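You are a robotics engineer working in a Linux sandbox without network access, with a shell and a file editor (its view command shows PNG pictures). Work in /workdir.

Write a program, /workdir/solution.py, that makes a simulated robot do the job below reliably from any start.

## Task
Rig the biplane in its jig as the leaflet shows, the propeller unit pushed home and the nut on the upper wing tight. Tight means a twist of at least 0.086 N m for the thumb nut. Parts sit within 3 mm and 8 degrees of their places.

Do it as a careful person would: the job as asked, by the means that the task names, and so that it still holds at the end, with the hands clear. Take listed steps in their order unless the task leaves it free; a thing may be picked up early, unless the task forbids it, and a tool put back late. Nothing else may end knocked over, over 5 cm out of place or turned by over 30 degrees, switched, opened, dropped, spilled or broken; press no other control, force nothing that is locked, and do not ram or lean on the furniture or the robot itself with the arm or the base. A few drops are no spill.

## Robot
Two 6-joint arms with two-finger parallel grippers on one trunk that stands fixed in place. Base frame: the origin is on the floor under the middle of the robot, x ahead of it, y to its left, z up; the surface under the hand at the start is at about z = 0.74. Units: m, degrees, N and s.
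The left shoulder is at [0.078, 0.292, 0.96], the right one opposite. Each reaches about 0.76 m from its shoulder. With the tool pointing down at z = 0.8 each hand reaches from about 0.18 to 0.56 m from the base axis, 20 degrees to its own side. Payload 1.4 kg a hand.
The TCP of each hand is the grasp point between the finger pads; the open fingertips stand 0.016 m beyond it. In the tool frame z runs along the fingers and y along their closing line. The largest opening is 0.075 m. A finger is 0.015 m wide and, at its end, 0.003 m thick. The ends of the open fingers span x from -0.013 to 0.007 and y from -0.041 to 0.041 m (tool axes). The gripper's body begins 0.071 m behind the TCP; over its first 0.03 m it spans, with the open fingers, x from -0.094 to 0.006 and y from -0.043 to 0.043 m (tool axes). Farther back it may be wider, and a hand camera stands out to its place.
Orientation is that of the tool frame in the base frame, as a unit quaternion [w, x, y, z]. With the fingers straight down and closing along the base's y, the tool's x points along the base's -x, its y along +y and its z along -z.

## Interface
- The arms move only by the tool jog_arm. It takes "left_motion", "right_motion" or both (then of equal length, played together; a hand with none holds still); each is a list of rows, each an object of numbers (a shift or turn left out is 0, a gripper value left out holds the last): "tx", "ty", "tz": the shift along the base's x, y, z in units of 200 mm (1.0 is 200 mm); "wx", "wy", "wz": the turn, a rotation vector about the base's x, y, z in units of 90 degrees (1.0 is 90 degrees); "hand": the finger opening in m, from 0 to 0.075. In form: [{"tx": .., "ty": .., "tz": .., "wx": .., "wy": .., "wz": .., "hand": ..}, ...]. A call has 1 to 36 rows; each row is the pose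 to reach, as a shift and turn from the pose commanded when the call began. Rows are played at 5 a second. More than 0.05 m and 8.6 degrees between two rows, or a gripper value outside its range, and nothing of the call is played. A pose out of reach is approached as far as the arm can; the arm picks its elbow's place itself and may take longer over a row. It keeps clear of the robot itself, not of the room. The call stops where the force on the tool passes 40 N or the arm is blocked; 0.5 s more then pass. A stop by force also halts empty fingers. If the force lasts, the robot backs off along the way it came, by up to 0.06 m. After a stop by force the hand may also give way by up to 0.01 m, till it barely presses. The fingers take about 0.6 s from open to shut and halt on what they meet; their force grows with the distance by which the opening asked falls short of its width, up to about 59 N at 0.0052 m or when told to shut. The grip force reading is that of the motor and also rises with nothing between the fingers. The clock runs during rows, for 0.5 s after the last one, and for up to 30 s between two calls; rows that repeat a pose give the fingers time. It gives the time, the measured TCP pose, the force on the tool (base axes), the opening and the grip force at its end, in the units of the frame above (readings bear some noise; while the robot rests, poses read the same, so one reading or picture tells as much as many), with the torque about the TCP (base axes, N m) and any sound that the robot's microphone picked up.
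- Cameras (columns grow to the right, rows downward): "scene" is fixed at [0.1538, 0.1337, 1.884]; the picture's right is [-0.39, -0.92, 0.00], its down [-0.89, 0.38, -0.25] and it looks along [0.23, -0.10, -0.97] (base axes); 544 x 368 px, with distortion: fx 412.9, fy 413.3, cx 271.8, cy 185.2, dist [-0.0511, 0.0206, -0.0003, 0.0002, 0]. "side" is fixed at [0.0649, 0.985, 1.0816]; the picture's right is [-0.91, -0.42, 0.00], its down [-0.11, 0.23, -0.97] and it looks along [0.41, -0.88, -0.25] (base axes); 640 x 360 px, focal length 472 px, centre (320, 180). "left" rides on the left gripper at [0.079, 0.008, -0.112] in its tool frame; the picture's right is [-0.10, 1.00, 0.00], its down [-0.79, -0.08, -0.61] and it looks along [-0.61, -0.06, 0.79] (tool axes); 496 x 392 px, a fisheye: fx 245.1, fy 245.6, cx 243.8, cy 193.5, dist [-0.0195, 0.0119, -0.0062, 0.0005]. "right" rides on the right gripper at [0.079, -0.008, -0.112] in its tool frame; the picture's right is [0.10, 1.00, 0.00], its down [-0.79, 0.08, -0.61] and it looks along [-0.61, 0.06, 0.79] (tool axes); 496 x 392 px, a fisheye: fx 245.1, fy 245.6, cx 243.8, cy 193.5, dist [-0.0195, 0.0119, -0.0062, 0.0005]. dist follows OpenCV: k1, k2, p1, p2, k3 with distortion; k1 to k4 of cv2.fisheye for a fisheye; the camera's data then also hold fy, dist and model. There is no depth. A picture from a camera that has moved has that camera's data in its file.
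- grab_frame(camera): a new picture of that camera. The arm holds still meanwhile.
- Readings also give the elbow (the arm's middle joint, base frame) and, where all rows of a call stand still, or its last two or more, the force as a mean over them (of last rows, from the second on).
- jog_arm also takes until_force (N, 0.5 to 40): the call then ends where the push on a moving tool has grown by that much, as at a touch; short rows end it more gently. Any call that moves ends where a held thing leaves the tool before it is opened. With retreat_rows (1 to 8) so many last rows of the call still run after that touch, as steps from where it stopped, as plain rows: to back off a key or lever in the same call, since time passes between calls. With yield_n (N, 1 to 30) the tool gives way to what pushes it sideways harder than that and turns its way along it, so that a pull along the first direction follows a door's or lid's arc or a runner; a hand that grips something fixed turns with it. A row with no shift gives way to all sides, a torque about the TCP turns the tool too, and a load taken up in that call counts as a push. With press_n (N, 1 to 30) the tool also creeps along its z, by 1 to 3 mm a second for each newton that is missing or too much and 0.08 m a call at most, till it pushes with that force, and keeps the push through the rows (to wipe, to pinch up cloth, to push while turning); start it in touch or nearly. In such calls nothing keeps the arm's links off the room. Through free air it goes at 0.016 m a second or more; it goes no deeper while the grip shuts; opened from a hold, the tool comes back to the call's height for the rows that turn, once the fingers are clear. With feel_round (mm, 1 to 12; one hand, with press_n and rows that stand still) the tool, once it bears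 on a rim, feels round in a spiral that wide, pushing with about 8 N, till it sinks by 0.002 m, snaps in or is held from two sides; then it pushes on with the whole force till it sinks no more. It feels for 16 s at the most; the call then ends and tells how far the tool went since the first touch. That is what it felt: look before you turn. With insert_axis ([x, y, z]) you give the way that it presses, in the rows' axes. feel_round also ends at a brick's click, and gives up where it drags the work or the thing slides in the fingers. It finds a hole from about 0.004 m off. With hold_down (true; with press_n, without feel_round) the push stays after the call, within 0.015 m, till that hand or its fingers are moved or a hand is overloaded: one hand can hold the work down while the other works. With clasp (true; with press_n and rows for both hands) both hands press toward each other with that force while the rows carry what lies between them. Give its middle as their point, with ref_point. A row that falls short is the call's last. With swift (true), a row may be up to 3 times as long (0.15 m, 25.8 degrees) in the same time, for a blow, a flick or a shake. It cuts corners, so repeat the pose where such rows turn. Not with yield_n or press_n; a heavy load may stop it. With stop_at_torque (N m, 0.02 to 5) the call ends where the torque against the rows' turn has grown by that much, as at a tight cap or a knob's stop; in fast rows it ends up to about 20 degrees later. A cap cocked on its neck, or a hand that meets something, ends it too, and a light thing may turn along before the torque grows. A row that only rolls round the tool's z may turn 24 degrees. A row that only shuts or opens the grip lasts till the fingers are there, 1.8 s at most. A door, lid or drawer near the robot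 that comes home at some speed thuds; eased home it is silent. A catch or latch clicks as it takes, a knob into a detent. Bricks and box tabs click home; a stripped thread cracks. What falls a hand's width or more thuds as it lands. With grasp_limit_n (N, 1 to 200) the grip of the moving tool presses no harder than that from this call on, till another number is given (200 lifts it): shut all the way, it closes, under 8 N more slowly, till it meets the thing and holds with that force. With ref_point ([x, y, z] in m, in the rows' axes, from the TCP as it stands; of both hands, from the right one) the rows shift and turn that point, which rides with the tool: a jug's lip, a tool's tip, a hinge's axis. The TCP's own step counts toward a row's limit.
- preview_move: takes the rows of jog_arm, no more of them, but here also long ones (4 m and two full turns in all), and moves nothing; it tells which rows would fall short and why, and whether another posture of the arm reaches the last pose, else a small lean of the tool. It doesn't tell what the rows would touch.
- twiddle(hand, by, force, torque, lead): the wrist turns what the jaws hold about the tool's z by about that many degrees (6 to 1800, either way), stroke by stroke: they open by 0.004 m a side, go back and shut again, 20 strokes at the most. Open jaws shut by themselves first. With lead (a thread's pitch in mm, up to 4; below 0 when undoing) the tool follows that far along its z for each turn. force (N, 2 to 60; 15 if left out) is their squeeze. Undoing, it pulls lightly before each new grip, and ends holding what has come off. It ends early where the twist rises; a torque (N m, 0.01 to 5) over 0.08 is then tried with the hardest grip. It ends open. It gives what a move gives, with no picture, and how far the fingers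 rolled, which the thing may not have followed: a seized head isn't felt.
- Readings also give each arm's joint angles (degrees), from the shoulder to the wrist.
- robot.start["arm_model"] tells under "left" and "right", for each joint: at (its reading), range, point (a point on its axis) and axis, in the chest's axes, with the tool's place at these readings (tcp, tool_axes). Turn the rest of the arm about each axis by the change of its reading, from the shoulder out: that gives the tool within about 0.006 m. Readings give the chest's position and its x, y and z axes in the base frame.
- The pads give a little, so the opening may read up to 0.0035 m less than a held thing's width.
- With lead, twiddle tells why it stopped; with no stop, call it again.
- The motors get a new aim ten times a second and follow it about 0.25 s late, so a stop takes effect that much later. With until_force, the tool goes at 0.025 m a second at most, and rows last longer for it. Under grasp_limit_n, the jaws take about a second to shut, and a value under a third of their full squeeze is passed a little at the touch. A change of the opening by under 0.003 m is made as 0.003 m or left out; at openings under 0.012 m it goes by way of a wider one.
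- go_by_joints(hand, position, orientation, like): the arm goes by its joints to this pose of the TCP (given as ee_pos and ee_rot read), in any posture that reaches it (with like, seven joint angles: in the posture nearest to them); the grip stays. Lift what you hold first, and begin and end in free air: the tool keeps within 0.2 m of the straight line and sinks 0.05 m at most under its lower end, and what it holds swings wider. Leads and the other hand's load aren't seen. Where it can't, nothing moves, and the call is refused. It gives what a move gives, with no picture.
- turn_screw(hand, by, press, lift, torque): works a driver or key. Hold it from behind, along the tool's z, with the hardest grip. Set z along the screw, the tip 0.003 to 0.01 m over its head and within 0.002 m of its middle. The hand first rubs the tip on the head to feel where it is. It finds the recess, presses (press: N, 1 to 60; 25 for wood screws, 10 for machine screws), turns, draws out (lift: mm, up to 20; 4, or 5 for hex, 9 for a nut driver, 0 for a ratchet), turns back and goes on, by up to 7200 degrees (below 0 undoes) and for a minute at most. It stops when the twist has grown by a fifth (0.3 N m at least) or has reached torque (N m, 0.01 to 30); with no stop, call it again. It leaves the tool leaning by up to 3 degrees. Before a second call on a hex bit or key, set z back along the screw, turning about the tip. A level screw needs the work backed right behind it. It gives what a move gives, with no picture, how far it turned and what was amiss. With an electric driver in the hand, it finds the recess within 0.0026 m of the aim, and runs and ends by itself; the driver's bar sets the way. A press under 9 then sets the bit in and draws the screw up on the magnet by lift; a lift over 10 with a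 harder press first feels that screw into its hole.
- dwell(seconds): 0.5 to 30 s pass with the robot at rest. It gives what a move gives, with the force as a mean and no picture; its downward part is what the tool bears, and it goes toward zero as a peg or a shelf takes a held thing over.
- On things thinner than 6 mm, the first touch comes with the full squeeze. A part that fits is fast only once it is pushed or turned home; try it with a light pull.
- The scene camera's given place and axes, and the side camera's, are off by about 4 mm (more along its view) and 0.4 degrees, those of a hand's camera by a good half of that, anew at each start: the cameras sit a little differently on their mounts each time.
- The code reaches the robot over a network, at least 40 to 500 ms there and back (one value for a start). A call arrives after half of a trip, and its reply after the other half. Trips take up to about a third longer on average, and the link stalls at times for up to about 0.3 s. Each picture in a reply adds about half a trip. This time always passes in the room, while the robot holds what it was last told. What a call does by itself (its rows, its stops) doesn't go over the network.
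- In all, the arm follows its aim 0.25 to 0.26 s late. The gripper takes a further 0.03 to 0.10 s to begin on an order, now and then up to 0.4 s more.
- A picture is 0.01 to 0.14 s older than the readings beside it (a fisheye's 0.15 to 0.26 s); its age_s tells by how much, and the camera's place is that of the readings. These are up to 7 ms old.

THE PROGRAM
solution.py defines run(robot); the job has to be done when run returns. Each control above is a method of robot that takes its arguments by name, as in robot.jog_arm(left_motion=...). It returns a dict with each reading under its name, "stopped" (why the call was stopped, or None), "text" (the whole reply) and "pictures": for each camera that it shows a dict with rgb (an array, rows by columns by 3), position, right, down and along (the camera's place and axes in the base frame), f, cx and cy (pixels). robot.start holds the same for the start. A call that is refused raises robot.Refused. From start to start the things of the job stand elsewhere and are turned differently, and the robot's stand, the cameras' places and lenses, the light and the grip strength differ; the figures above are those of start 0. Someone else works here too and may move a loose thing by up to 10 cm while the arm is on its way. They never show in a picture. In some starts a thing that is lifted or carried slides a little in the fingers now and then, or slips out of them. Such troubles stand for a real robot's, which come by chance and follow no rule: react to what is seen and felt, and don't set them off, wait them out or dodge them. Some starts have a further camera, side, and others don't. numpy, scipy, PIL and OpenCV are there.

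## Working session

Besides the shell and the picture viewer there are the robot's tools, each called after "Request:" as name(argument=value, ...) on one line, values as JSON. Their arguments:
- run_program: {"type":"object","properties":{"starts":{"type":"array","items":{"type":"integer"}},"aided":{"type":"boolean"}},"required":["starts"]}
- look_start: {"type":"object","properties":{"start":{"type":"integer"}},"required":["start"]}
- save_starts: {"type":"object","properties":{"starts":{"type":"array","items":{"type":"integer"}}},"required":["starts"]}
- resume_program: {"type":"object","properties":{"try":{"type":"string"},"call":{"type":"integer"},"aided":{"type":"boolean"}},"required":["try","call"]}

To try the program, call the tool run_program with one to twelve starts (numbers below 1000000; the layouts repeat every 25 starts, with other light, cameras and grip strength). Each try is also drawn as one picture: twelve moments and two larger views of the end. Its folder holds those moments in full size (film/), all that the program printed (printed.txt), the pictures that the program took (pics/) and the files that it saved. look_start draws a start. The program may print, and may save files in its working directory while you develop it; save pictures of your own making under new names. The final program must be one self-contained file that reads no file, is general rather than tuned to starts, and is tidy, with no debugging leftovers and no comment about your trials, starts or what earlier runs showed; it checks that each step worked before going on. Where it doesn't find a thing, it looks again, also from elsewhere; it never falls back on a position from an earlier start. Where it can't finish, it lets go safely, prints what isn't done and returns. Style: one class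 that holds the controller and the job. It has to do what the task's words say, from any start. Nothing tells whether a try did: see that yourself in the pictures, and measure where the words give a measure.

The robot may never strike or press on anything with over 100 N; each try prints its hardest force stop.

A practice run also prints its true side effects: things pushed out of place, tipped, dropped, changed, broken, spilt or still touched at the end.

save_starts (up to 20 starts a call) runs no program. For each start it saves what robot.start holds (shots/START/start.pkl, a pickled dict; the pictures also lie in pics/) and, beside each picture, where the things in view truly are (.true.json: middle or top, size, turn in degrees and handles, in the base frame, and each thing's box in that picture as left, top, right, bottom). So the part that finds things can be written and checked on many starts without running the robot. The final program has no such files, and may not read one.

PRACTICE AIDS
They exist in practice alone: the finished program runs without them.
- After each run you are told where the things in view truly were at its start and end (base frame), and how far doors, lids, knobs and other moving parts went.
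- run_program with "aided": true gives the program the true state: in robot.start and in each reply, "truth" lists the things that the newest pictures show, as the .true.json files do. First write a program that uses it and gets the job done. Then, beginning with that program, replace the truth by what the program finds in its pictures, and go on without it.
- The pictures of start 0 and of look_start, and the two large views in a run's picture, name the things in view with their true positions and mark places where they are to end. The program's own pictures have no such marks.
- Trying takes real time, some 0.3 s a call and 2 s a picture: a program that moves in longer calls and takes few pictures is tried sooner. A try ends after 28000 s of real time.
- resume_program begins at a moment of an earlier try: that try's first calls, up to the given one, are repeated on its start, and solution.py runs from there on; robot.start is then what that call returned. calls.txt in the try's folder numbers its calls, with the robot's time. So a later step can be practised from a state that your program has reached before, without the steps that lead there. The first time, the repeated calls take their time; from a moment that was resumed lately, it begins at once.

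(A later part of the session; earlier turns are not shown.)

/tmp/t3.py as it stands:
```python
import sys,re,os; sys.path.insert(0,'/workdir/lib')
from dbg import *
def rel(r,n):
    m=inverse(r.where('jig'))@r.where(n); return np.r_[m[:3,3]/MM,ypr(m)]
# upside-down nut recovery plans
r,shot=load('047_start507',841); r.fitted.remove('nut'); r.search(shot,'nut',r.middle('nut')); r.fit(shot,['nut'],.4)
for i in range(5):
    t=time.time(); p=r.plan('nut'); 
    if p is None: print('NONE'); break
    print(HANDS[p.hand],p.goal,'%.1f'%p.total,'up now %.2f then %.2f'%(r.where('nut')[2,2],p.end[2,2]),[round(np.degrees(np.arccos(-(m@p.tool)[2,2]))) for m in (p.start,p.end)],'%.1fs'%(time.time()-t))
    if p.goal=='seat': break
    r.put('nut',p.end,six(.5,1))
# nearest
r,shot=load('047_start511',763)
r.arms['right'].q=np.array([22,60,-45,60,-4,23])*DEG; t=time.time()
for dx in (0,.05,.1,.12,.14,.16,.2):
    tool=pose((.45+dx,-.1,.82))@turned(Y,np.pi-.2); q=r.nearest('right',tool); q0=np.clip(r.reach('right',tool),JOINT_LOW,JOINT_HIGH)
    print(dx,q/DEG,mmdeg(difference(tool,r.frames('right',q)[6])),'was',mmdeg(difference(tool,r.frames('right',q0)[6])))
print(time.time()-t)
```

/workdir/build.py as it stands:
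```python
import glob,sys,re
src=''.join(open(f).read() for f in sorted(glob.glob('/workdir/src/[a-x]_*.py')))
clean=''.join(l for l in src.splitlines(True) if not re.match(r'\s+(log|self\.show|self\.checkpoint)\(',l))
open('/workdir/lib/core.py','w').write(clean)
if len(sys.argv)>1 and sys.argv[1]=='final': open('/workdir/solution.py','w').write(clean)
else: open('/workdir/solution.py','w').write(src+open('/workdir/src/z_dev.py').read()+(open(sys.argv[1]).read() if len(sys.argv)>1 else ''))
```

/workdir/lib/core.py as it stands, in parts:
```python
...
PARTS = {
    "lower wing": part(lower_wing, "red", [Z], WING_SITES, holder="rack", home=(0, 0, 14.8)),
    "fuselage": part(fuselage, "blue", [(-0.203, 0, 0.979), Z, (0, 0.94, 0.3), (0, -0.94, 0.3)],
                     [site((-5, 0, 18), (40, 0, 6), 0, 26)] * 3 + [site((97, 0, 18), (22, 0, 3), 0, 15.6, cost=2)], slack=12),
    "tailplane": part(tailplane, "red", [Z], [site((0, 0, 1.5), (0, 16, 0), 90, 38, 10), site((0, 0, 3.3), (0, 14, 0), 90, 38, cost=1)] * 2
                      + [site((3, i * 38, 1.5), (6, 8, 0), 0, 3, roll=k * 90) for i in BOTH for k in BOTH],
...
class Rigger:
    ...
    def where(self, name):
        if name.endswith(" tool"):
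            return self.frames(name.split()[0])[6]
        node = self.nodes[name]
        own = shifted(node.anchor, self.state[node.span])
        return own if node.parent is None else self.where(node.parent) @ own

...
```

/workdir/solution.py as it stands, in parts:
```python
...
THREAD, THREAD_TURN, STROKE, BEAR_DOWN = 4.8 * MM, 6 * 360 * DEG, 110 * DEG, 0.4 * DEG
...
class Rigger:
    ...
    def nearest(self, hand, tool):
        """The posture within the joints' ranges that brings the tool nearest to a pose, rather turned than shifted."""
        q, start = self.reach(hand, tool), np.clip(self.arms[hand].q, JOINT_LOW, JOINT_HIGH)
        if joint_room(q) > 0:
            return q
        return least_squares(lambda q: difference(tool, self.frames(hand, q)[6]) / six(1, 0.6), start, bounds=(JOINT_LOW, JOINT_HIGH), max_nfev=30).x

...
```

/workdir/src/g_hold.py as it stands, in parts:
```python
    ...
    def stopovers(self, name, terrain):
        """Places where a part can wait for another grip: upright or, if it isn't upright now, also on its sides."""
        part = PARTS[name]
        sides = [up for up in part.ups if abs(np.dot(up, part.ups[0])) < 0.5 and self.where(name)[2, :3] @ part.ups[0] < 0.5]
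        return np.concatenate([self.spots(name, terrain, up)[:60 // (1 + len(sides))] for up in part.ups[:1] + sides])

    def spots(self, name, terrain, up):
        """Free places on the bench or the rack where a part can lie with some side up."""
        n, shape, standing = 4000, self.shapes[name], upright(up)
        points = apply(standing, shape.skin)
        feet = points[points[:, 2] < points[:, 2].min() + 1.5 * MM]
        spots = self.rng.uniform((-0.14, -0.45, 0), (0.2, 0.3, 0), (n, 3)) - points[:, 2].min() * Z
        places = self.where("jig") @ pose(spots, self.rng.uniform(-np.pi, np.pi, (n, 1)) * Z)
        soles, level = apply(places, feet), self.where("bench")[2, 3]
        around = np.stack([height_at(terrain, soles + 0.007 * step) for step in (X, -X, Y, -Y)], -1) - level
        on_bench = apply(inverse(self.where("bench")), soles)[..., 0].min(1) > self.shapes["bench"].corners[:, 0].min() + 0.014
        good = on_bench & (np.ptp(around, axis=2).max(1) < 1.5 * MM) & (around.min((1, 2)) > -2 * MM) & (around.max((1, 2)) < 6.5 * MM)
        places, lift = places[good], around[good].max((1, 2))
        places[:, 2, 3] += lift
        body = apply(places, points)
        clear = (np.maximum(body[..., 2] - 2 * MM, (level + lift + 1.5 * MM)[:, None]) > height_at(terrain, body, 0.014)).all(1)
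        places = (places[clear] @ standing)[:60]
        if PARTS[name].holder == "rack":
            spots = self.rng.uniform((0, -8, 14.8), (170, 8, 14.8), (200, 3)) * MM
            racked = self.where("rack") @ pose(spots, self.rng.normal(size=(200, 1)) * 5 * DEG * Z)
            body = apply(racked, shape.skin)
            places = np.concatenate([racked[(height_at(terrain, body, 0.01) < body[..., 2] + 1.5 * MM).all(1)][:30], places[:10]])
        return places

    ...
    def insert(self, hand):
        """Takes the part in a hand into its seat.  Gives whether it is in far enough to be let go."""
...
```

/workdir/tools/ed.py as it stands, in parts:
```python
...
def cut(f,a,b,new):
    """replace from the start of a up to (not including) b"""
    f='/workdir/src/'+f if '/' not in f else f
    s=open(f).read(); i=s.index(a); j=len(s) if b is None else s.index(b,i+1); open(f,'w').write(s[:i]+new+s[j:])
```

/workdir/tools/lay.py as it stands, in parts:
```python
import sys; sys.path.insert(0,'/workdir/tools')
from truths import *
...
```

```bash
cd /workdir; export OMP_NUM_THREADS=1 OPENBLAS_NUM_THREADS=1; cat > /tmp/e4.py <<'E'
import sys; sys.path.insert(0,'/workdir/tools')
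from ed import *
cut('g_hold.py','''        """Places where a part can wait for another grip''','''    def spots''','''        """Places where a part can wait for another grip, no more than a quarter turn from how it lies now."""
        top, *others = PARTS[name].ups
        rightness = self.where(name)[2, :3] @ top
        sides = [up for up in others if abs(np.dot(up, top)) < 0.5 and rightness < 0.5]
        ups = sides if sides and rightness < -0.5 else [top] + sides
        return np.concatenate([self.spots(name, terrain, up)[:60 // len(ups)] for up in ups])

''')
E
python3 /tmp/e4.py; python3 build.py; python3 /tmp/t3.py | head -6; ls resume.txt; python3 tools/lay.py 2>/dev/null | head -30 | cut -c1-200
```

```text
right spot 11.1 up now -1.00 then -0.20 [67, 11] 6.8s
right seat 3.3 up now -0.20 then 1.00 [46, 45] 4.5s
0 [26.81 39.36 -3.76 39.83 -5.25 27.9 ] [ 0.09  0.04  0.04  0.01 -0.02 -0.  ] was [ 0.09  0.04  0.04  0.01 -0.02 -0.  ]
0.05 [ 24.13  49.69 -22.11  47.57  -4.8   25.25] [ 0.08  0.04  0.04  0.01 -0.02 -0.  ] was [ 0.08  0.04  0.04  0.01 -0.02 -0.  ]
0.1 [ 21.91  65.08 -51.21  61.08  -4.43  23.06] [ 0.07  0.03  0.03  0.01 -0.02 -0.  ] was [ 0.07  0.03  0.03  0.01 -0.02 -0.  ]
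0.12 [ 21.12  68.13 -57.    61.03  -4.28  22.29] [ 1.6   0.64  0.37 -0.98  2.5  -0.02] was [ 77.59  30.56  74.3    6.95 -18.1    0.19]
 0 J(0.465,0.115) F(  47,-100,39|  15,10) Py(-118, -80,11|-166, 0) N( 130,-158, 6|  96, 0) Pr( -54,-365,31| -90, 0) side
 1 J(0.415,0.015) F(  38,-182,38|  18, 9) Py(-101, -29,11|-170, 0) N(-105,-117, 6|  10, 0) Pr(  -5,-363,16| -91, 0) side
 2 J(0.465,-0.085) F( -62,-250,34|  88,13) Py( 173,-281,11|-179, 0) N(-100, -71, 6| 141, 0) Pr(  -8,-367,16| -92, 0) side
 3 J(0.465,0.115) F(   4, -16,40|-115,13) Py(-137, -23,11| 172, 0) N(-109,-130, 6| -54, 0) Pr( -54,-365,31| -90, 0) side
 4 J(0.415,-0.085) F(  59, -49,38|  55, 9) Py( 136,-306, 6|  66,90) N( -85, -98, 6|  41, 0) Pr( -53,-365,31| -90, 0) side
 5 J(0.415,0.115) F(  -5,  17,38| 115,14) Py( 148,-436,11| -32, 0) N( 185,-383, 6| 135, 0) Pr( -53,-365,31| -90, 0) side
 6 J(0.465,0.015) F( 112,-193,35|-157,15) Py(-128,-281,11| -85, 0) N( 228,-300, 6| -67, 0) Pr( -54,-364,31| -90, 0) side
 7 J(0.415,-0.085) F(  61, -64,49|  65, 1) Py(-129,-108,11| 170, 0) N( -94,-231, 9| -86,90) Pr( -59,-364,31| -90, 0) side
 8 J(0.465,0.015) F(  39,-208,35|-174,14) Py(-123,-182,11|   8, 0) N(-108,-406, 6| 140, 0) Pr( -54,-364,31| -90, 0) side
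 9 J(0.465,-0.035) F(  82, 106,35| -98,15) Py( 149,-269,11|-146, 0) N(  95,-138, 6|   9, 0) Pr( -54,-365,31| -90, 0) side
10 J(0.415,0.065) F(  64,   8,42| 178,12) Py( 212,-261,11|  10, 0) N( 135,-156, 6| -99, 0) Pr( -53,-364,31| -90, 0) side
11 J(0.415,0.015) F( -16, -88,38| -97, 9) Py( 254,-263,11|  47, 0) N(  71,-284, 9|   7,90) Pr( -60,-359,31| -90, 0) side
12 J(0.465,-0.035) F(  23,   3,58| 143, 1) Py( 194,-251,11|  58, 0) N(-109,-128, 6|-123, 0) Pr( -54,-365,31| -90, 0) side
13 J(0.465,0.015) F( -43, -55,38| 164,14) Py( 119,-451,11|  86, 0) N( 284,-252, 6| -54, 0) Pr( -53,-365,31| -86, 0) side
14 J(0.465,-0.035) F( -10, -86,38|  98,14) Py( 255,-269,11|-159, 0) N( -20,-448, 9| 174,90) Pr( -54,-365,31| -90, 0) side
15 J(0.465,0.065) F( 107, -11,42|  -7,12) Py(-121,-159,11| 180, 0) N(-113,-372, 6| 131, 0) Pr( -14,-363,21| -97,26) side
16 J(0.515,-0.035) F(  28,-214,57| -90, 0) Py(-104,-106,11| -38, 0) N(-114,-398, 6|-160, 0) Pr( -53,-365,31| -90, 0) side
17 J(0.465,0.015) F(-109, -54,33|  18,12) Py(-118,-424,11|  19, 0) N( 111,-140, 6|-123, 0) Pr( -53,-361,31| -88, 0) side
18 J(0.415,0.115) F(  -7,  -3,40| -63,13) Py( 247,-430,11|-169, 0) N( 191,-176, 6| -63, 0) Pr( -53,-365,31| -90, 0) side
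19 J(0.415,0.065) F( -71, -59,33|  21,12) Py( 140,-145,11| -73, 0) N( 143,-253, 6|  56, 0) Pr(  -6,-363,16| -85, 0) side
20 J(0.465,-0.085) F( -44,  24,38|  90,14) Py(-103, -43,11| -18, 0) N(-108, -87, 6|   4, 0) Pr( -54,-365,31| -90, 0) side
21 J(0.465,-0.085) F(  68, -76,49|  53, 1) Py(-103,-104,11|-179, 0) N( 157,-229, 6|  43, 0) Pr( -54,-365,31| -90, 0) side
22 J(0.465,-0.035) F( 131,-131,35|-180,15) Py(-120,-227,11|-144, 0) N( 284,-340, 6| -15, 0) Pr( -54,-365,31| -90, 0) side
23 J(0.465,-0.085) F( -47, -36,55| -25, 3) Py( -24,-235,16|  10, 0) N(  11,-243,11|  80, 0) Pr( -54,-365,31| -90, 0) side
24 J(0.465,0.115) F( -69, -50,33|-153,12) Py(  14,-224,16| 105, 0) N( 184,-275, 6|-149, 0) Pr(   7,-368,16| -71, 0) side
{'lower wing': {'name': 'lower wing', 'centre': [0.395, 0.42, 0.76], 'size': [0.28, 0.052, 0.011], 'yaw': -90.0, 'tilt': 0, 'foot_top_z': [0.755, 0.766], 'box': [215, 245, 332, 329]}, 'upper wing': {'ls: cannot access 'resume.txt': No such file or directory
```

```bash
cd /workdir; grep -h "env" runs/047_start501/log.txt | head -2; rm -rf /tmp/src_048; cp -r src /tmp/src_048; python3 build.py; python3 -c "import ast;ast.parse(open('solution.py').read())"
```

```text
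[0] env {'OPENBLAS_NUM_THREADS': '1', 'OMP_NUM_THREADS': '1'} 1
```

Request:
run_program(starts=[607,614,615,617,623,609,604,616,611,602,613,622])

```text
start 607: the program ran to its end; ended at 4052 s after 2047 calls; force stops 0; side effects: none; picture: runs/048_start607/film.png
truly, at the start (base frame, m): lower wing middle [0.345, 0.22, 0.76], turned -90.0 degrees; upper wing middle [0.427, 0.22, 0.757], turned -90.0 degrees; tailplane middle [0.507, 0.22, 0.756], turned -90.0 degrees; fuselage middle [0.476, -0.15, 0.789], turned 65.0 degrees; wing strut middle [0.487, -0.414, 0.775], turned -90.0 degrees; wing strut middle [0.487, -0.45, 0.775], turned -90.0 degrees; wing pylon middle [0.286, -0.194, 0.751], turned 170.0 degrees; tail fin middle [0.492, -0.486, 0.77], turned -90.0 degrees; propeller unit middle [0.356, -0.449, 0.771], turned -90.0 degrees; thumb nut middle [0.32, -0.317, 0.749], turned -86.0 degrees; biplane leaflet middle [0.672, -0.065, 0.885], turned -90.0 degrees
truly, at the end (base frame, m): lower wing middle [0.415, -0.085, 0.79], turned -90.0 degrees; upper wing middle [0.41, -0.085, 0.841], turned -90.0 degrees; tailplane middle [0.53, -0.085, 0.814], turned -91.0 degrees; fuselage middle [0.453, -0.085, 0.802], turned -90.0 degrees; wing strut middle [0.412, 0.011, 0.815], turned -90.0 degrees; wing strut middle [0.412, -0.181, 0.815], turned -90.0 degrees; wing pylon middle [0.41, -0.084, 0.828], turned 89.0 degrees; tail fin middle [0.535, -0.084, 0.829], turned -90.0 degrees; propeller unit middle [0.346, -0.084, 0.8], turned -90.0 degrees; thumb nut middle [0.401, -0.084, 0.849], turned -135.0 degrees; mailing box lid flap middle [0.25, -0.631, 0.741], turned to 0.0 degrees (shut 90.0, open 0.0); mailing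 box left lid wing middle [0.141, -0.721, 0.741], turned to 0.0 degrees (shut 90.0, open 0.0); mailing box lid middle [0.25, -0.723, 0.741], turned to 0.0 degrees (shut 90.0, open 0.0)
truly, parts that move: mailing box lid flap turns from 90 (shut) to 0 (open) degrees: 0 at the start, 0 to 0 on the way, 0 at the end; mailing box left lid wing turns from 90 (shut) to 0 (open) degrees: 0 at the start, 0 to 0 on the way, 0 at the end; mailing box lid turns from 90 (shut) to 0 (open) degrees: 0 at the start, 0 to 0 on the way, 0 at the end; pendant lamp rocker turns from -7 (shut) to 7 (open) degrees: 7 at the start, 7 to 7 on the way, 7 at the end; ceiling lamp rocker turns from -7 (shut) to 7 (open) degrees: 7 at the start, 7 to 7 on the way, 7 at the end; mailing box right lid wing turns from 90 (shut) to 0 (open) degrees: 0 at the start, 0 to 0 on the way, 0 at the end; mailing box right back ear turns from 90 (shut) to 0 (open) degrees: 0 at the start, 0 to 0 on the way, 0 at the end; mailing box back wall turns from 90 (shut) to 0 (open) degrees: -0 at the start, -0 to -0 on the way, -0 at the end

start 614: the program ran to its end; ended at 2207 s after 1510 calls; force stops 0; side effects: none; picture: runs/048_start614/film.png
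truly, at the start (base frame, m): lower wing middle [0.395, 0.27, 0.76], turned -90.0 degrees; upper wing middle [0.477, 0.27, 0.757], turned -90.0 degrees; tailplane middle [0.557, 0.27, 0.756], turned -90.0 degrees; fuselage middle [0.455, -0.122, 0.778], turned 98.0 degrees; wing strut middle [0.537, -0.364, 0.775], turned -90.0 degrees; wing strut middle [0.537, -0.4, 0.775], turned -90.0 degrees; wing pylon middle [0.721, -0.305, 0.751], turned -159.0 degrees; tail fin middle [0.542, -0.436, 0.77], turned -90.0 degrees; propeller unit middle [0.411, -0.4, 0.771], turned -90.0 degrees; thumb nut middle [0.445, -0.484, 0.749], turned 174.0 degrees; mailing box lid flap middle [0.3, -0.581, 0.741], turned to 0.0 degrees (shut 90.0, open 0.0); mailing box left lid wing middle [0.191, -0.671, 0.741], turned to 0.0 degrees (shut 90.0, open 0.0); mailing box lid middle [0.3, -0.673, 0.741], turned to 0.0 degrees (shut 90.0, open 0.0); mailing box right lid wing middle [0.409, -0.671, 0.741], turned to 0.0 degrees (shut 90.0, open 0.0); mailing box left back ear middle [0.181, -0.771, 0.741], turned to 0.0 degrees (shut 90.0, open 0.0); mailing box back wall middle [0.3, -0.77, 0.741], turned to -0.0 degrees (shut 90.0, open 0.0)
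truly, at the end (base frame, m): lower wing middle [0.417, 0.28, 0.762], turned 100.0 degrees; upper wing middle [0.477, 0.27, 0.757], turned -90.0 degrees; tailplane middle [0.557, 0.27, 0.756], turned -90.0 degrees; fuselage middle [0.351, -0.155, 0.774], turned 12.0 degrees; wing strut middle [0.537, -0.364, 0.775], turned -90.0 degrees; wing strut middle [0.537, -0.4, 0.775], turned -90.0 degrees; wing pylon middle [0.721, -0.305, 0.751], turned -159.0 degrees; tail fin middle [0.542, -0.436, 0.77], turned -90.0 degrees; propeller unit middle [0.411, -0.4, 0.771], turned -90.0 degrees; thumb nut middle [0.445, -0.484, 0.749], turned 174.0 degrees; mailing box lid flap middle [0.3, -0.581, 0.741], turned to 0.0 degrees (shut 90.0, open 0.0); mailing box left lid wing middle [0.191, -0.671, 0.741], turned to 0.0 degrees (shut 90.0, open 0.0); mailing box lid middle [0.3, -0.673, 0.741], turned to 0.0 degrees (shut 90.0, open 0.0)
truly, parts that move: mailing box lid flap turns from 90 (shut) to 0 (open) degrees: 0 at the start, 0 to 0 on the way, 0 at the end; mailing box left lid wing turns from 90 (shut) to 0 (open) degrees: 0 at the start, 0 to 0 on the way, 0 at the end; mailing box lid turns from 90 (shut) to 0 (open) degrees: 0 at the start, 0 to 0 on the way, 0 at the end; mailing box right lid wing turns from 90 (shut) to 0 (open) degrees: 0 at the start, 0 to 0 on the way, 0 at the end; mailing box left back ear turns from 90 (shut) to 0 (open) degrees: 0 at the start, 0 to 0 on the way, 0 at the end; mailing box back wall turns from 90 (shut) to 0 (open) degrees: -0 at the start, -0 to -0 on the way, -0 at the end; pendant lamp rocker turns from -7 (shut) to 7 (open) degrees: 7 at the start, 7 to 7 on the way, 7 at the end; ceiling lamp rocker turns from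 -7 (shut) to 7 (open) degrees: 7 at the start, 7 to 7 on the way, 7 at the end
Not done: lower wing not fitted, fuselage not fitted, tailplane not fitted, fin not fitted, propeller not fitted, pylon not fitted, left strut not fitted, right strut not fitted, upper wing not fitted, nut not fitted, nut not tight, the lower wing didn't go in

start 615: the program ran to its end; ended at 2256 s after 877 calls; force stops 0; side effects: none; picture: runs/048_start615/film.png
truly, at the start (base frame, m): lower wing middle [0.395, 0.37, 0.76], turned -90.0 degrees; upper wing middle [0.477, 0.37, 0.757], turned -90.0 degrees; tailplane middle [0.557, 0.37, 0.756], turned -90.0 degrees; fuselage middle [0.573, 0.053, 0.782], turned -7.0 degrees; wing strut middle [0.537, -0.264, 0.775], turned -90.0 degrees; wing strut middle [0.537, -0.3, 0.775], turned -90.0 degrees; wing pylon middle [0.344, -0.095, 0.751], turned 180.0 degrees; tail fin middle [0.542, -0.336, 0.77], turned -90.0 degrees; propeller unit middle [0.451, -0.299, 0.761], turned -97.0 degrees; thumb nut middle [0.352, -0.308, 0.746], turned 131.0 degrees; mailing box lid flap middle [0.3, -0.481, 0.741], turned to 0.0 degrees (shut 90.0, open 0.0); biplane leaflet middle [0.706, 0.05, 0.885], turned -91.0 degrees
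truly, at the end (base frame, m): lower wing middle [0.465, 0.065, 0.79], turned -90.0 degrees; upper wing middle [0.462, 0.065, 0.841], turned -90.0 degrees; tailplane middle [0.581, 0.064, 0.814], turned -91.0 degrees; fuselage middle [0.504, 0.065, 0.802], turned -91.0 degrees; wing strut middle [0.464, 0.161, 0.815], turned -90.0 degrees; wing strut middle [0.463, -0.03, 0.815], turned -90.0 degrees; wing pylon middle [0.461, 0.066, 0.828], turned -91.0 degrees; tail fin middle [0.586, 0.064, 0.829], turned -91.0 degrees; propeller unit middle [0.397, 0.066, 0.8], turned -91.0 degrees; thumb nut middle [0.453, 0.066, 0.849], turned 31.0 degrees; mailing box lid flap middle [0.3, -0.481, 0.741], turned to 0.0 degrees (shut 90.0, open 0.0); mailing box left lid wing middle [0.191, -0.571, 0.741], turned to 0.0 degrees (shut 90.0, open 0.0); mailing box lid middle [0.3, -0.573, 0.741], turned to 0.0 degrees (shut 90.0, open 0.0); mailing box right lid wing middle [0.409, -0.571, 0.741], turned to 0.0 degrees (shut 90.0, open 0.0); mailing box left back ear middle [0.181, -0.671, 0.741], turned to 0.0 degrees (shut 90.0, open 0.0); mailing box back wall middle [0.3, -0.67, 0.741], turned to -0.0 degrees (shut 90.0, open 0.0)
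truly, parts that move: mailing box lid flap turns from 90 (shut) to 0 (open) degrees: 0 at the start, 0 to 0 on the way, 0 at the end; mailing box left lid wing turns from 90 (shut) to 0 (open) degrees: 0 at the start, 0 to 0 on the way, 0 at the end; mailing box lid turns from 90 (shut) to 0 (open) degrees: 0 at the start, 0 to 0 on the way, 0 at the end; mailing box right lid wing turns from 90 (shut) to 0 (open) degrees: 0 at the start, 0 to 0 on the way, 0 at the end; mailing box left back ear turns from 90 (shut) to 0 (open) degrees: 0 at the start, 0 to 0 on the way, 0 at the end; mailing box back wall turns from 90 (shut) to 0 (open) degrees: -0 at the start, -0 to -0 on the way, -0 at the end; mailing box right back ear turns from 90 (shut) to 0 (open) degrees: 0 at the start, 0 to 0 on the way, 0 at the end; pendant lamp rocker turns from -7 (shut) to 7 (open) degrees: 7 at the start, 7 to 7 on the way, 7 at the end

start 617: the program ran to its end; ended at 1862 s after 890 calls; force stops 0; side effects: none; picture: runs/048_start617/film.png
truly, at the start (base frame, m): lower wing middle [0.395, 0.32, 0.76], turned -90.0 degrees; upper wing middle [0.477, 0.32, 0.757], turned -90.0 degrees; tailplane middle [0.557, 0.32, 0.756], turned -90.0 degrees; fuselage middle [0.356, -0.04, 0.773], turned 18.0 degrees; wing strut middle [0.537, -0.314, 0.775], turned -90.0 degrees; wing strut middle [0.537, -0.35, 0.775], turned -90.0 degrees; wing pylon middle [0.347, -0.41, 0.751], turned 19.0 degrees; tail fin middle [0.542, -0.386, 0.77], turned -90.0 degrees; propeller unit middle [0.412, -0.347, 0.771], turned -88.0 degrees; thumb nut middle [0.577, -0.126, 0.746], turned -123.0 degrees; mailing box lid flap middle [0.3, -0.531, 0.741], turned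 to 0.0 degrees (shut 90.0, open 0.0); mailing box left lid wing middle [0.191, -0.621, 0.741], turned to 0.0 degrees (shut 90.0, open 0.0); mailing box lid middle [0.3, -0.623, 0.741], turned to 0.0 degrees (shut 90.0, open 0.0); mailing box right lid wing middle [0.409, -0.621, 0.741], turned to 0.0 degrees (shut 90.0, open 0.0); mailing box left back ear middle [0.181, -0.721, 0.741], turned to 0.0 degrees (shut 90.0, open 0.0); mailing box back wall middle [0.3, -0.72, 0.741], turned to -0.0 degrees (shut 90.0, open 0.0)
truly, at the end (base frame, m): lower wing middle [0.465, 0.015, 0.79], turned -90.0 degrees; upper wing middle [0.461, 0.015, 0.841], turned -90.0 degrees; tailplane middle [0.58, 0.014, 0.814], turned -91.0 degrees; fuselage middle [0.503, 0.015, 0.802], turned -91.0 degrees; wing strut middle [0.464, 0.111, 0.815], turned -90.0 degrees; wing strut middle [0.463, -0.08, 0.815], turned -90.0 degrees; wing pylon middle [0.461, 0.016, 0.828], turned 88.0 degrees; tail fin middle [0.585, 0.015, 0.829], turned -90.0 degrees; propeller unit middle [0.396, 0.016, 0.8], turned -91.0 degrees; thumb nut middle [0.452, 0.016, 0.849], turned 149.0 degrees; mailing box lid flap middle [0.3, -0.531, 0.741], turned to 0.0 degrees (shut 90.0, open 0.0); mailing box left lid wing middle [0.191, -0.621, 0.741], turned to 0.0 degrees (shut 90.0, open 0.0); mailing box lid middle [0.3, -0.623, 0.741], turned to 0.0 degrees (shut 90.0, open 0.0); mailing box right lid wing middle [0.409, -0.621, 0.741], turned to 0.0 degrees (shut 90.0, open 0.0); mailing box left back ear middle [0.181, -0.721, 0.741], turned to 0.0 degrees (shut 90.0, open 0.0)
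truly, parts that move: mailing box lid flap turns from 90 (shut) to 0 (open) degrees: 0 at the start, 0 to 0 on the way, 0 at the end; mailing box left lid wing turns from 90 (shut) to 0 (open) degrees: 0 at the start, 0 to 0 on the way, 0 at the end; mailing box lid turns from 90 (shut) to 0 (open) degrees: 0 at the start, 0 to 0 on the way, 0 at the end; mailing box right lid wing turns from 90 (shut) to 0 (open) degrees: 0 at the start, 0 to 0 on the way, 0 at the end; mailing box left back ear turns from 90 (shut) to 0 (open) degrees: 0 at the start, 0 to 0 on the way, 0 at the end; mailing box back wall turns from 90 (shut) to 0 (open) degrees: -0 at the start, -0 to -0 on the way, -0 at the end; pendant lamp rocker turns from -7 (shut) to 7 (open) degrees: 7 at the start, 7 to 7 on the way, 7 at the end; ceiling lamp rocker turns from -7 (shut) to 7 (open) degrees: 7 at the start, 7 to 7 on the way, 7 at the end

start 623: the program ran to its end; ended at 3081 s after 1177 calls; force stops 1, the hardest at 40 N; side effects: none; picture: runs/048_start623/film.png
truly, at the start (base frame, m): lower wing middle [0.396, 0.221, 0.76], turned -91.0 degrees; upper wing middle [0.486, 0.22, 0.757], turned -89.0 degrees; tailplane middle [0.557, 0.22, 0.756], turned -90.0 degrees; fuselage middle [0.418, -0.122, 0.795], turned -25.0 degrees; wing strut middle [0.537, -0.414, 0.775], turned -90.0 degrees; wing strut middle [0.537, -0.45, 0.775], turned -90.0 degrees; wing pylon middle [0.441, -0.32, 0.756], turned 10.0 degrees; tail fin middle [0.542, -0.486, 0.77], turned -90.0 degrees; propeller unit middle [0.411, -0.45, 0.771], turned -90.0 degrees; thumb nut middle [0.477, -0.328, 0.751], turned 80.0 degrees; mailing box lid flap middle [0.3, -0.631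, 0.741], turned to 0.0 degrees (shut 90.0, open 0.0); mailing box left lid wing middle [0.191, -0.721, 0.741], turned to 0.0 degrees (shut 90.0, open 0.0); mailing box lid middle [0.3, -0.723, 0.741], turned to 0.0 degrees (shut 90.0, open 0.0); mailing box right lid wing middle [0.409, -0.721, 0.741], turned to 0.0 degrees (shut 90.0, open 0.0); mailing box left back ear middle [0.181, -0.821, 0.741], turned to 0.0 degrees (shut 90.0, open 0.0); mailing box back wall middle [0.3, -0.82, 0.741], turned to -0.0 degrees (shut 90.0, open 0.0)
truly, at the end (base frame, m): lower wing middle [0.465, -0.085, 0.79], turned -90.0 degrees; upper wing middle [0.461, -0.084, 0.841], turned -90.0 degrees; tailplane middle [0.58, -0.085, 0.814], turned -90.0 degrees; fuselage middle [0.503, -0.085, 0.802], turned -90.0 degrees; wing strut middle [0.464, 0.011, 0.815], turned -90.0 degrees; wing strut middle [0.462, -0.181, 0.815], turned -90.0 degrees; wing pylon middle [0.461, -0.085, 0.828], turned 90.0 degrees; tail fin middle [0.585, -0.085, 0.829], turned -91.0 degrees; propeller unit middle [0.396, -0.084, 0.8], turned -91.0 degrees; thumb nut middle [0.452, -0.084, 0.849], turned -10.0 degrees; mailing box lid flap middle [0.3, -0.631, 0.741], turned to 0.0 degrees (shut 90.0, open 0.0); mailing box left lid wing middle [0.191, -0.721, 0.741], turned to 0.0 degrees (shut 90.0, open 0.0)
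truly, parts that move: mailing box lid flap turns from 90 (shut) to 0 (open) degrees: 0 at the start, 0 to 0 on the way, 0 at the end; mailing box left lid wing turns from 90 (shut) to 0 (open) degrees: 0 at the start, 0 to 0 on the way, 0 at the end; mailing box lid turns from 90 (shut) to 0 (open) degrees: 0 at the start, 0 to 0 on the way, 0 at the end; mailing box right lid wing turns from 90 (shut) to 0 (open) degrees: 0 at the start, 0 to 0 on the way, 0 at the end; mailing box left back ear turns from 90 (shut) to 0 (open) degrees: 0 at the start, 0 to 0 on the way, 0 at the end; mailing box back wall turns from 90 (shut) to 0 (open) degrees: -0 at the start, -0 to -0 on the way, -0 at the end; mailing box right back ear turns from 90 (shut) to 0 (open) degrees: 0 at the start, 0 to 0 on the way, 0 at the end; ceiling lamp rocker turns from -7 (shut) to 7 (open) degrees: 7 at the start, 7 to 7 on the way, 7 at the end

start 609: the program ran to its end; ended at 3921 s after 1324 calls; force stops 0; side effects: biplane tail on the floor; biplane fin on the floor; picture: runs/048_start609/film.png
truly, at the start (base frame, m): lower wing middle [0.395, 0.27, 0.76], turned -90.0 degrees; upper wing middle [0.477, 0.27, 0.757], turned -90.0 degrees; tailplane middle [0.557, 0.27, 0.756], turned -90.0 degrees; fuselage middle [0.547, 0.071, 0.775], turned -98.0 degrees; wing strut middle [0.537, -0.364, 0.775], turned -90.0 degrees; wing strut middle [0.537, -0.4, 0.775], turned -90.0 degrees; wing pylon middle [0.615, -0.305, 0.751], turned -146.0 degrees; tail fin middle [0.542, -0.436, 0.77], turned -90.0 degrees; propeller unit middle [0.411, -0.4, 0.771], turned -90.0 degrees; thumb nut middle [0.56, -0.174, 0.746], turned 9.0 degrees; mailing box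 lid flap middle [0.3, -0.581, 0.741], turned to 0.0 degrees (shut 90.0, open 0.0); mailing box left lid wing middle [0.191, -0.671, 0.741], turned to 0.0 degrees (shut 90.0, open 0.0); mailing box lid middle [0.3, -0.673, 0.741], turned to 0.0 degrees (shut 90.0, open 0.0); mailing box right lid wing middle [0.409, -0.671, 0.741], turned to 0.0 degrees (shut 90.0, open 0.0); mailing box left back ear middle [0.181, -0.771, 0.741], turned to 0.0 degrees (shut 90.0, open 0.0); mailing box back wall middle [0.3, -0.77, 0.741], turned to -0.0 degrees (shut 90.0, open 0.0)
truly, at the end (base frame, m): lower wing middle [0.363, -0.034, 0.751], turned 7.0 degrees; upper wing middle [0.477, 0.271, 0.757], turned -90.0 degrees; tailplane middle [0.468, -0.408, 0.001], turned 18.0 degrees; fuselage middle [0.337, -0.136, 0.758], turned -10.0 degrees; wing strut middle [0.265, -0.048, 0.765], turned 7.0 degrees; wing strut middle [0.464, -0.378, 0.753], turned 90.0 degrees; wing pylon middle [0.333, -0.084, 0.751], turned -18.0 degrees; tail fin middle [0.265, -0.441, 0.001], turned 129.0 degrees; propeller unit middle [0.368, 0.044, 0.751], turned -149.0 degrees; thumb nut middle [0.56, -0.174, 0.746], turned 9.0 degrees; mailing box lid flap middle [0.3, -0.581, 0.741], turned to 0.0 degrees (shut 90.0, open 0.0); mailing box left lid wing middle [0.191, -0.671, 0.741], turned to 0.0 degrees (shut 90.0, open 0.0); mailing box lid middle [0.3, -0.673, 0.741], turned to 0.0 degrees (shut 90.0, open 0.0)
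truly, parts that move: mailing box lid flap turns from 90 (shut) to 0 (open) degrees: 0 at the start, 0 to 0 on the way, 0 at the end; mailing box left lid wing turns from 90 (shut) to 0 (open) degrees: 0 at the start, 0 to 0 on the way, 0 at the end; mailing box lid turns from 90 (shut) to 0 (open) degrees: 0 at the start, 0 to 0 on the way, 0 at the end; mailing box right lid wing turns from 90 (shut) to 0 (open) degrees: 0 at the start, 0 to 0 on the way, 0 at the end; mailing box left back ear turns from 90 (shut) to 0 (open) degrees: 0 at the start, 0 to 0 on the way, 0 at the end; mailing box back wall turns from 90 (shut) to 0 (open) degrees: -0 at the start, -0 to -0 on the way, -0 at the end; ceiling lamp rocker turns from -7 (shut) to 7 (open) degrees: 7 at the start, 7 to 7 on the way, 7 at the end; pendant lamp rocker turns from -7 (shut) to 7 (open) degrees: 7 at the start, 7 to 7 on the way, 7 at the end
Not done: lower wing not fitted, fuselage not fitted, tailplane not fitted, fin not fitted, propeller not fitted, pylon not fitted, left strut not fitted, right strut not fitted, upper wing not fitted, nut not fitted, nut not tight, the lower wing wasn't found

start 604: the program ran to its end; ended at 1859 s after 901 calls; force stops 0; side effects: none; picture: runs/048_start604/film.png
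truly, at the start (base frame, m): lower wing middle [0.345, 0.22, 0.76], turned -90.0 degrees; upper wing middle [0.427, 0.22, 0.757], turned -90.0 degrees; tailplane middle [0.507, 0.22, 0.756], turned -90.0 degrees; fuselage middle [0.474, -0.135, 0.778], turned 55.0 degrees; wing strut middle [0.487, -0.414, 0.775], turned -90.0 degrees; wing strut middle [0.487, -0.45, 0.775], turned -90.0 degrees; wing pylon middle [0.551, -0.391, 0.746], turned 66.0 degrees; tail fin middle [0.492, -0.486, 0.77], turned -90.0 degrees; propeller unit middle [0.361, -0.45, 0.771], turned -90.0 degrees; thumb nut middle [0.329, -0.184, 0.746], turned 41.0 degrees; mailing box lid flap middle [0.25, -0.631, 0.741], turned to 0.0 degrees (shut 90.0, open 0.0); mailing box left lid wing middle [0.141, -0.721, 0.741], turned to 0.0 degrees (shut 90.0, open 0.0); mailing box lid middle [0.25, -0.723, 0.741], turned to 0.0 degrees (shut 90.0, open 0.0); mailing box right lid wing middle [0.359, -0.721, 0.741], turned to 0.0 degrees (shut 90.0, open 0.0); mailing box back wall middle [0.25, -0.82, 0.741], turned to -0.0 degrees (shut 90.0, open 0.0); mailing box left back ear middle [0.131, -0.821, 0.741], turned to 0.0 degrees (shut 90.0, open 0.0)
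truly, at the end (base frame, m): lower wing middle [0.415, -0.085, 0.79], turned -90.0 degrees; upper wing middle [0.411, -0.085, 0.841], turned -90.0 degrees; tailplane middle [0.53, -0.085, 0.814], turned -91.0 degrees; fuselage middle [0.453, -0.085, 0.802], turned -90.0 degrees; wing strut middle [0.413, 0.011, 0.815], turned -90.0 degrees; wing strut middle [0.413, -0.18, 0.815], turned -90.0 degrees; wing pylon middle [0.41, -0.084, 0.828], turned -90.0 degrees; tail fin middle [0.535, -0.085, 0.829], turned -91.0 degrees; propeller unit middle [0.346, -0.084, 0.8], turned -91.0 degrees; thumb nut middle [0.402, -0.084, 0.849], turned 17.0 degrees; mailing box lid flap middle [0.25, -0.631, 0.741], turned to 0.0 degrees (shut 90.0, open 0.0); mailing box left lid wing middle [0.141, -0.721, 0.741], turned to 0.0 degrees (shut 90.0, open 0.0); mailing box lid middle [0.25, -0.723, 0.741], turned to 0.0 degrees (shut 90.0, open 0.0)
truly, parts that move: mailing box lid flap turns from 90 (shut) to 0 (open) degrees: 0 at the start, 0 to 0 on the way, 0 at the end; mailing box left lid wing turns from 90 (shut) to 0 (open) degrees: 0 at the start, 0 to 0 on the way, 0 at the end; mailing box lid turns from 90 (shut) to 0 (open) degrees: 0 at the start, 0 to 0 on the way, 0 at the end; mailing box right lid wing turns from 90 (shut) to 0 (open) degrees: 0 at the start, 0 to 0 on the way, 0 at the end; mailing box back wall turns from 90 (shut) to 0 (open) degrees: -0 at the start, -0 to -0 on the way, -0 at the end; mailing box left back ear turns from 90 (shut) to 0 (open) degrees: 0 at the start, 0 to 0 on the way, 0 at the end; mailing box right back ear turns from 90 (shut) to 0 (open) degrees: 0 at the start, 0 to 0 on the way, 0 at the end; mailing box right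 side turns from 90 (shut) to 0 (open) degrees: 0 at the start, 0 to 0 on the way, 0 at the end

start 616: the program ran to its end; ended at 2094 s after 989 calls; force stops 0; side effects: none; picture: runs/048_start616/film.png
truly, at the start (base frame, m): lower wing middle [0.445, 0.27, 0.76], turned -90.0 degrees; upper wing middle [0.527, 0.27, 0.757], turned -90.0 degrees; tailplane middle [0.607, 0.27, 0.756], turned -90.0 degrees; fuselage middle [0.544, -0.25, 0.797], turned -90.0 degrees; wing strut middle [0.587, -0.364, 0.775], turned -90.0 degrees; wing strut middle [0.587, -0.4, 0.775], turned -90.0 degrees; wing pylon middle [0.41, -0.142, 0.751], turned -38.0 degrees; tail fin middle [0.592, -0.436, 0.77], turned -90.0 degrees; propeller unit middle [0.461, -0.4, 0.771], turned -90.0 degrees; thumb nut middle [0.4, -0.434, 0.746], turned -160.0 degrees; mailing box lid flap middle [0.35, -0.581, 0.741], turned to 0.0 degrees (shut 90.0, open 0.0); mailing box left lid wing middle [0.241, -0.67, 0.741], turned to 0.0 degrees (shut 90.0, open 0.0); mailing box lid middle [0.35, -0.673, 0.741], turned to 0.0 degrees (shut 90.0, open 0.0); mailing box right lid wing middle [0.459, -0.67, 0.741], turned to 0.0 degrees (shut 90.0, open 0.0); mailing box left back ear middle [0.231, -0.77, 0.741], turned to 0.0 degrees (shut 90.0, open 0.0); mailing box back wall middle [0.35, -0.77, 0.741], turned to -0.0 degrees (shut 90.0, open 0.0)
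truly, at the end (base frame, m): lower wing middle [0.515, -0.034, 0.79], turned -90.0 degrees; upper wing middle [0.512, -0.035, 0.841], turned -90.0 degrees; tailplane middle [0.632, -0.036, 0.814], turned -91.0 degrees; fuselage middle [0.554, -0.035, 0.802], turned -91.0 degrees; wing strut middle [0.514, 0.062, 0.815], turned -90.0 degrees; wing strut middle [0.514, -0.13, 0.815], turned -90.0 degrees; wing pylon middle [0.512, -0.035, 0.828], turned -90.0 degrees; tail fin middle [0.636, -0.036, 0.829], turned -91.0 degrees; propeller unit middle [0.447, -0.033, 0.8], turned -92.0 degrees; thumb nut middle [0.503, -0.034, 0.849], turned 49.0 degrees; mailing box lid flap middle [0.35, -0.581, 0.741], turned to 0.0 degrees (shut 90.0, open 0.0); mailing box left lid wing middle [0.241, -0.67, 0.741], turned to 0.0 degrees (shut 90.0, open 0.0); mailing box lid middle [0.35, -0.673, 0.741], turned to 0.0 degrees (shut 90.0, open 0.0)
truly, parts that move: mailing box lid flap turns from 90 (shut) to 0 (open) degrees: 0 at the start, 0 to 0 on the way, 0 at the end; mailing box left lid wing turns from 90 (shut) to 0 (open) degrees: 0 at the start, 0 to 0 on the way, 0 at the end; mailing box lid turns from 90 (shut) to 0 (open) degrees: 0 at the start, 0 to 0 on the way, 0 at the end; mailing box right lid wing turns from 90 (shut) to 0 (open) degrees: 0 at the start, 0 to 0 on the way, 0 at the end; mailing box left back ear turns from 90 (shut) to 0 (open) degrees: 0 at the start, 0 to 0 on the way, 0 at the end; mailing box back wall turns from 90 (shut) to 0 (open) degrees: -0 at the start, -0 to -0 on the way, -0 at the end; pendant lamp rocker turns from -7 (shut) to 7 (open) degrees: 7 at the start, 7 to 7 on the way, 7 at the end; mailing box right back ear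 turns from 90 (shut) to 0 (open) degrees: 0 at the start, 0 to 0 on the way, 0 at the end

start 611: the program ran to its end; ended at 2200 s after 925 calls; force stops 0; side effects: none; picture: runs/048_start611/film.png
truly, at the start (base frame, m): lower wing middle [0.345, 0.32, 0.76], turned -90.0 degrees; upper wing middle [0.427, 0.32, 0.757], turned -90.0 degrees; tailplane middle [0.507, 0.32, 0.756], turned -90.0 degrees; fuselage middle [0.398, -0.074, 0.778], turned -97.0 degrees; wing strut middle [0.487, -0.314, 0.775], turned -90.0 degrees; wing strut middle [0.487, -0.35, 0.775], turned -90.0 degrees; wing pylon middle [0.669, -0.249, 0.751], turned 47.0 degrees; tail fin middle [0.492, -0.386, 0.77], turned -90.0 degrees; propeller unit middle [0.355, -0.345, 0.771], turned -90.0 degrees; thumb nut middle [0.486, -0.269, 0.749], turned 7.0 degrees; mailing box lid flap middle [0.25, -0.531, 0.741], turned to 0.0 degrees (shut 90.0, open 0.0); mailing box lid middle [0.25, -0.623, 0.741], turned to 0.0 degrees (shut 90.0, open 0.0); mailing box right lid wing middle [0.359, -0.62, 0.741], turned to 0.0 degrees (shut 90.0, open 0.0); mailing box left lid wing middle [0.141, -0.62, 0.741], turned to 0.0 degrees (shut 90.0, open 0.0); mailing box back wall middle [0.25, -0.72, 0.741], turned to -0.0 degrees (shut 90.0, open 0.0); mailing box right back ear middle [0.369, -0.72, 0.741], turned to 0.0 degrees (shut 90.0, open 0.0)
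truly, at the end (base frame, m): lower wing middle [0.415, 0.016, 0.79], turned -90.0 degrees; upper wing middle [0.411, 0.016, 0.841], turned -90.0 degrees; tailplane middle [0.53, 0.015, 0.814], turned -91.0 degrees; fuselage middle [0.453, 0.015, 0.802], turned -91.0 degrees; wing strut middle [0.412, 0.112, 0.815], turned -90.0 degrees; wing strut middle [0.412, -0.08, 0.815], turned -90.0 degrees; wing pylon middle [0.41, 0.015, 0.828], turned 90.0 degrees; tail fin middle [0.535, 0.015, 0.829], turned -90.0 degrees; propeller unit middle [0.346, 0.016, 0.8], turned -90.0 degrees; thumb nut middle [0.401, 0.016, 0.849], turned -141.0 degrees; mailing box lid flap middle [0.25, -0.531, 0.741], turned to 0.0 degrees (shut 90.0, open 0.0); mailing box left lid wing middle [0.141, -0.62, 0.741], turned to 0.0 degrees (shut 90.0, open 0.0); mailing box lid middle [0.25, -0.623, 0.741], turned to 0.0 degrees (shut 90.0, open 0.0); mailing box right lid wing middle [0.359, -0.62, 0.741], turned to 0.0 degrees (shut 90.0, open 0.0)
truly, parts that move: mailing box lid flap turns from 90 (shut) to 0 (open) degrees: 0 at the start, 0 to 0 on the way, 0 at the end; mailing box lid turns from 90 (shut) to 0 (open) degrees: 0 at the start, 0 to 0 on the way, 0 at the end; mailing box right lid wing turns from 90 (shut) to 0 (open) degrees: 0 at the start, 0 to 0 on the way, 0 at the end; mailing box left lid wing turns from 90 (shut) to 0 (open) degrees: 0 at the start, 0 to 0 on the way, 0 at the end; mailing box back wall turns from 90 (shut) to 0 (open) degrees: -0 at the start, -0 to -0 on the way, -0 at the end; mailing box right back ear turns from 90 (shut) to 0 (open) degrees: 0 at the start, 0 to 0 on the way, 0 at the end; mailing box left back ear turns from 90 (shut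) to 0 (open) degrees: 0 at the start, 0 to 0 on the way, 0 at the end; ceiling lamp rocker turns from -7 (shut) to 7 (open) degrees: 7 at the start, 7 to 7 on the way, 7 at the end

start 602: the program ran to its end; ended at 1951 s after 927 calls; force stops 0; side effects: none; picture: runs/048_start602/film.png
truly, at the start (base frame, m): lower wing middle [0.395, 0.22, 0.76], turned -90.0 degrees; upper wing middle [0.477, 0.22, 0.757], turned -90.0 degrees; tailplane middle [0.557, 0.22, 0.756], turned -90.0 degrees; fuselage middle [0.403, -0.334, 0.774], turned 88.0 degrees; wing strut middle [0.537, -0.414, 0.775], turned -90.0 degrees; wing strut middle [0.537, -0.45, 0.775], turned -90.0 degrees; wing pylon middle [0.638, -0.365, 0.751], turned -179.0 degrees; tail fin middle [0.542, -0.486, 0.77], turned -90.0 degrees; propeller unit middle [0.458, -0.452, 0.756], turned -92.0 degrees; thumb nut middle [0.365, -0.157, 0.746], turned 141.0 degrees; mailing box lid flap middle [0.3, -0.631, 0.741], turned to 0.0 degrees (shut 90.0, open 0.0); mailing box left lid wing middle [0.191, -0.72, 0.741], turned to 0.0 degrees (shut 90.0, open 0.0); mailing box lid middle [0.3, -0.723, 0.741], turned to 0.0 degrees (shut 90.0, open 0.0); mailing box right lid wing middle [0.409, -0.72, 0.741], turned to 0.0 degrees (shut 90.0, open 0.0); mailing box left back ear middle [0.181, -0.82, 0.741], turned to 0.0 degrees (shut 90.0, open 0.0); mailing box back wall middle [0.3, -0.82, 0.741], turned to -0.0 degrees (shut 90.0, open 0.0)
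truly, at the end (base frame, m): lower wing middle [0.465, -0.085, 0.79], turned -90.0 degrees; upper wing middle [0.462, -0.085, 0.841], turned -90.0 degrees; tailplane middle [0.581, -0.084, 0.814], turned -91.0 degrees; fuselage middle [0.504, -0.085, 0.802], turned -90.0 degrees; wing strut middle [0.463, 0.011, 0.815], turned -90.0 degrees; wing strut middle [0.464, -0.181, 0.815], turned -90.0 degrees; wing pylon middle [0.462, -0.084, 0.828], turned -90.0 degrees; tail fin middle [0.586, -0.084, 0.829], turned -90.0 degrees; propeller unit middle [0.397, -0.085, 0.8], turned -89.0 degrees; thumb nut middle [0.453, -0.085, 0.849], turned -45.0 degrees; mailing box lid flap middle [0.3, -0.631, 0.741], turned to 0.0 degrees (shut 90.0, open 0.0); mailing box left lid wing middle [0.191, -0.72, 0.741], turned to 0.0 degrees (shut 90.0, open 0.0)
truly, parts that move: mailing box lid flap turns from 90 (shut) to 0 (open) degrees: 0 at the start, 0 to 0 on the way, 0 at the end; mailing box left lid wing turns from 90 (shut) to 0 (open) degrees: 0 at the start, 0 to 0 on the way, 0 at the end; mailing box lid turns from 90 (shut) to 0 (open) degrees: 0 at the start, 0 to 0 on the way, 0 at the end; mailing box right lid wing turns from 90 (shut) to 0 (open) degrees: 0 at the start, 0 to 0 on the way, 0 at the end; mailing box left back ear turns from 90 (shut) to 0 (open) degrees: 0 at the start, 0 to 0 on the way, 0 at the end; mailing box back wall turns from 90 (shut) to 0 (open) degrees: -0 at the start, -0 to -0 on the way, -0 at the end; pendant lamp rocker turns from -7 (shut) to 7 (open) degrees: 7 at the start, 7 to 7 on the way, 7 at the end; ceiling lamp rocker turns from -7 (shut) to 7 (open) degrees: 7 at the start, 7 to 7 on the way, 7 at the end

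start 613: the program ran to its end; ended at 4229 s after 1496 calls; force stops 0; side effects: none; picture: runs/048_start613/film.png
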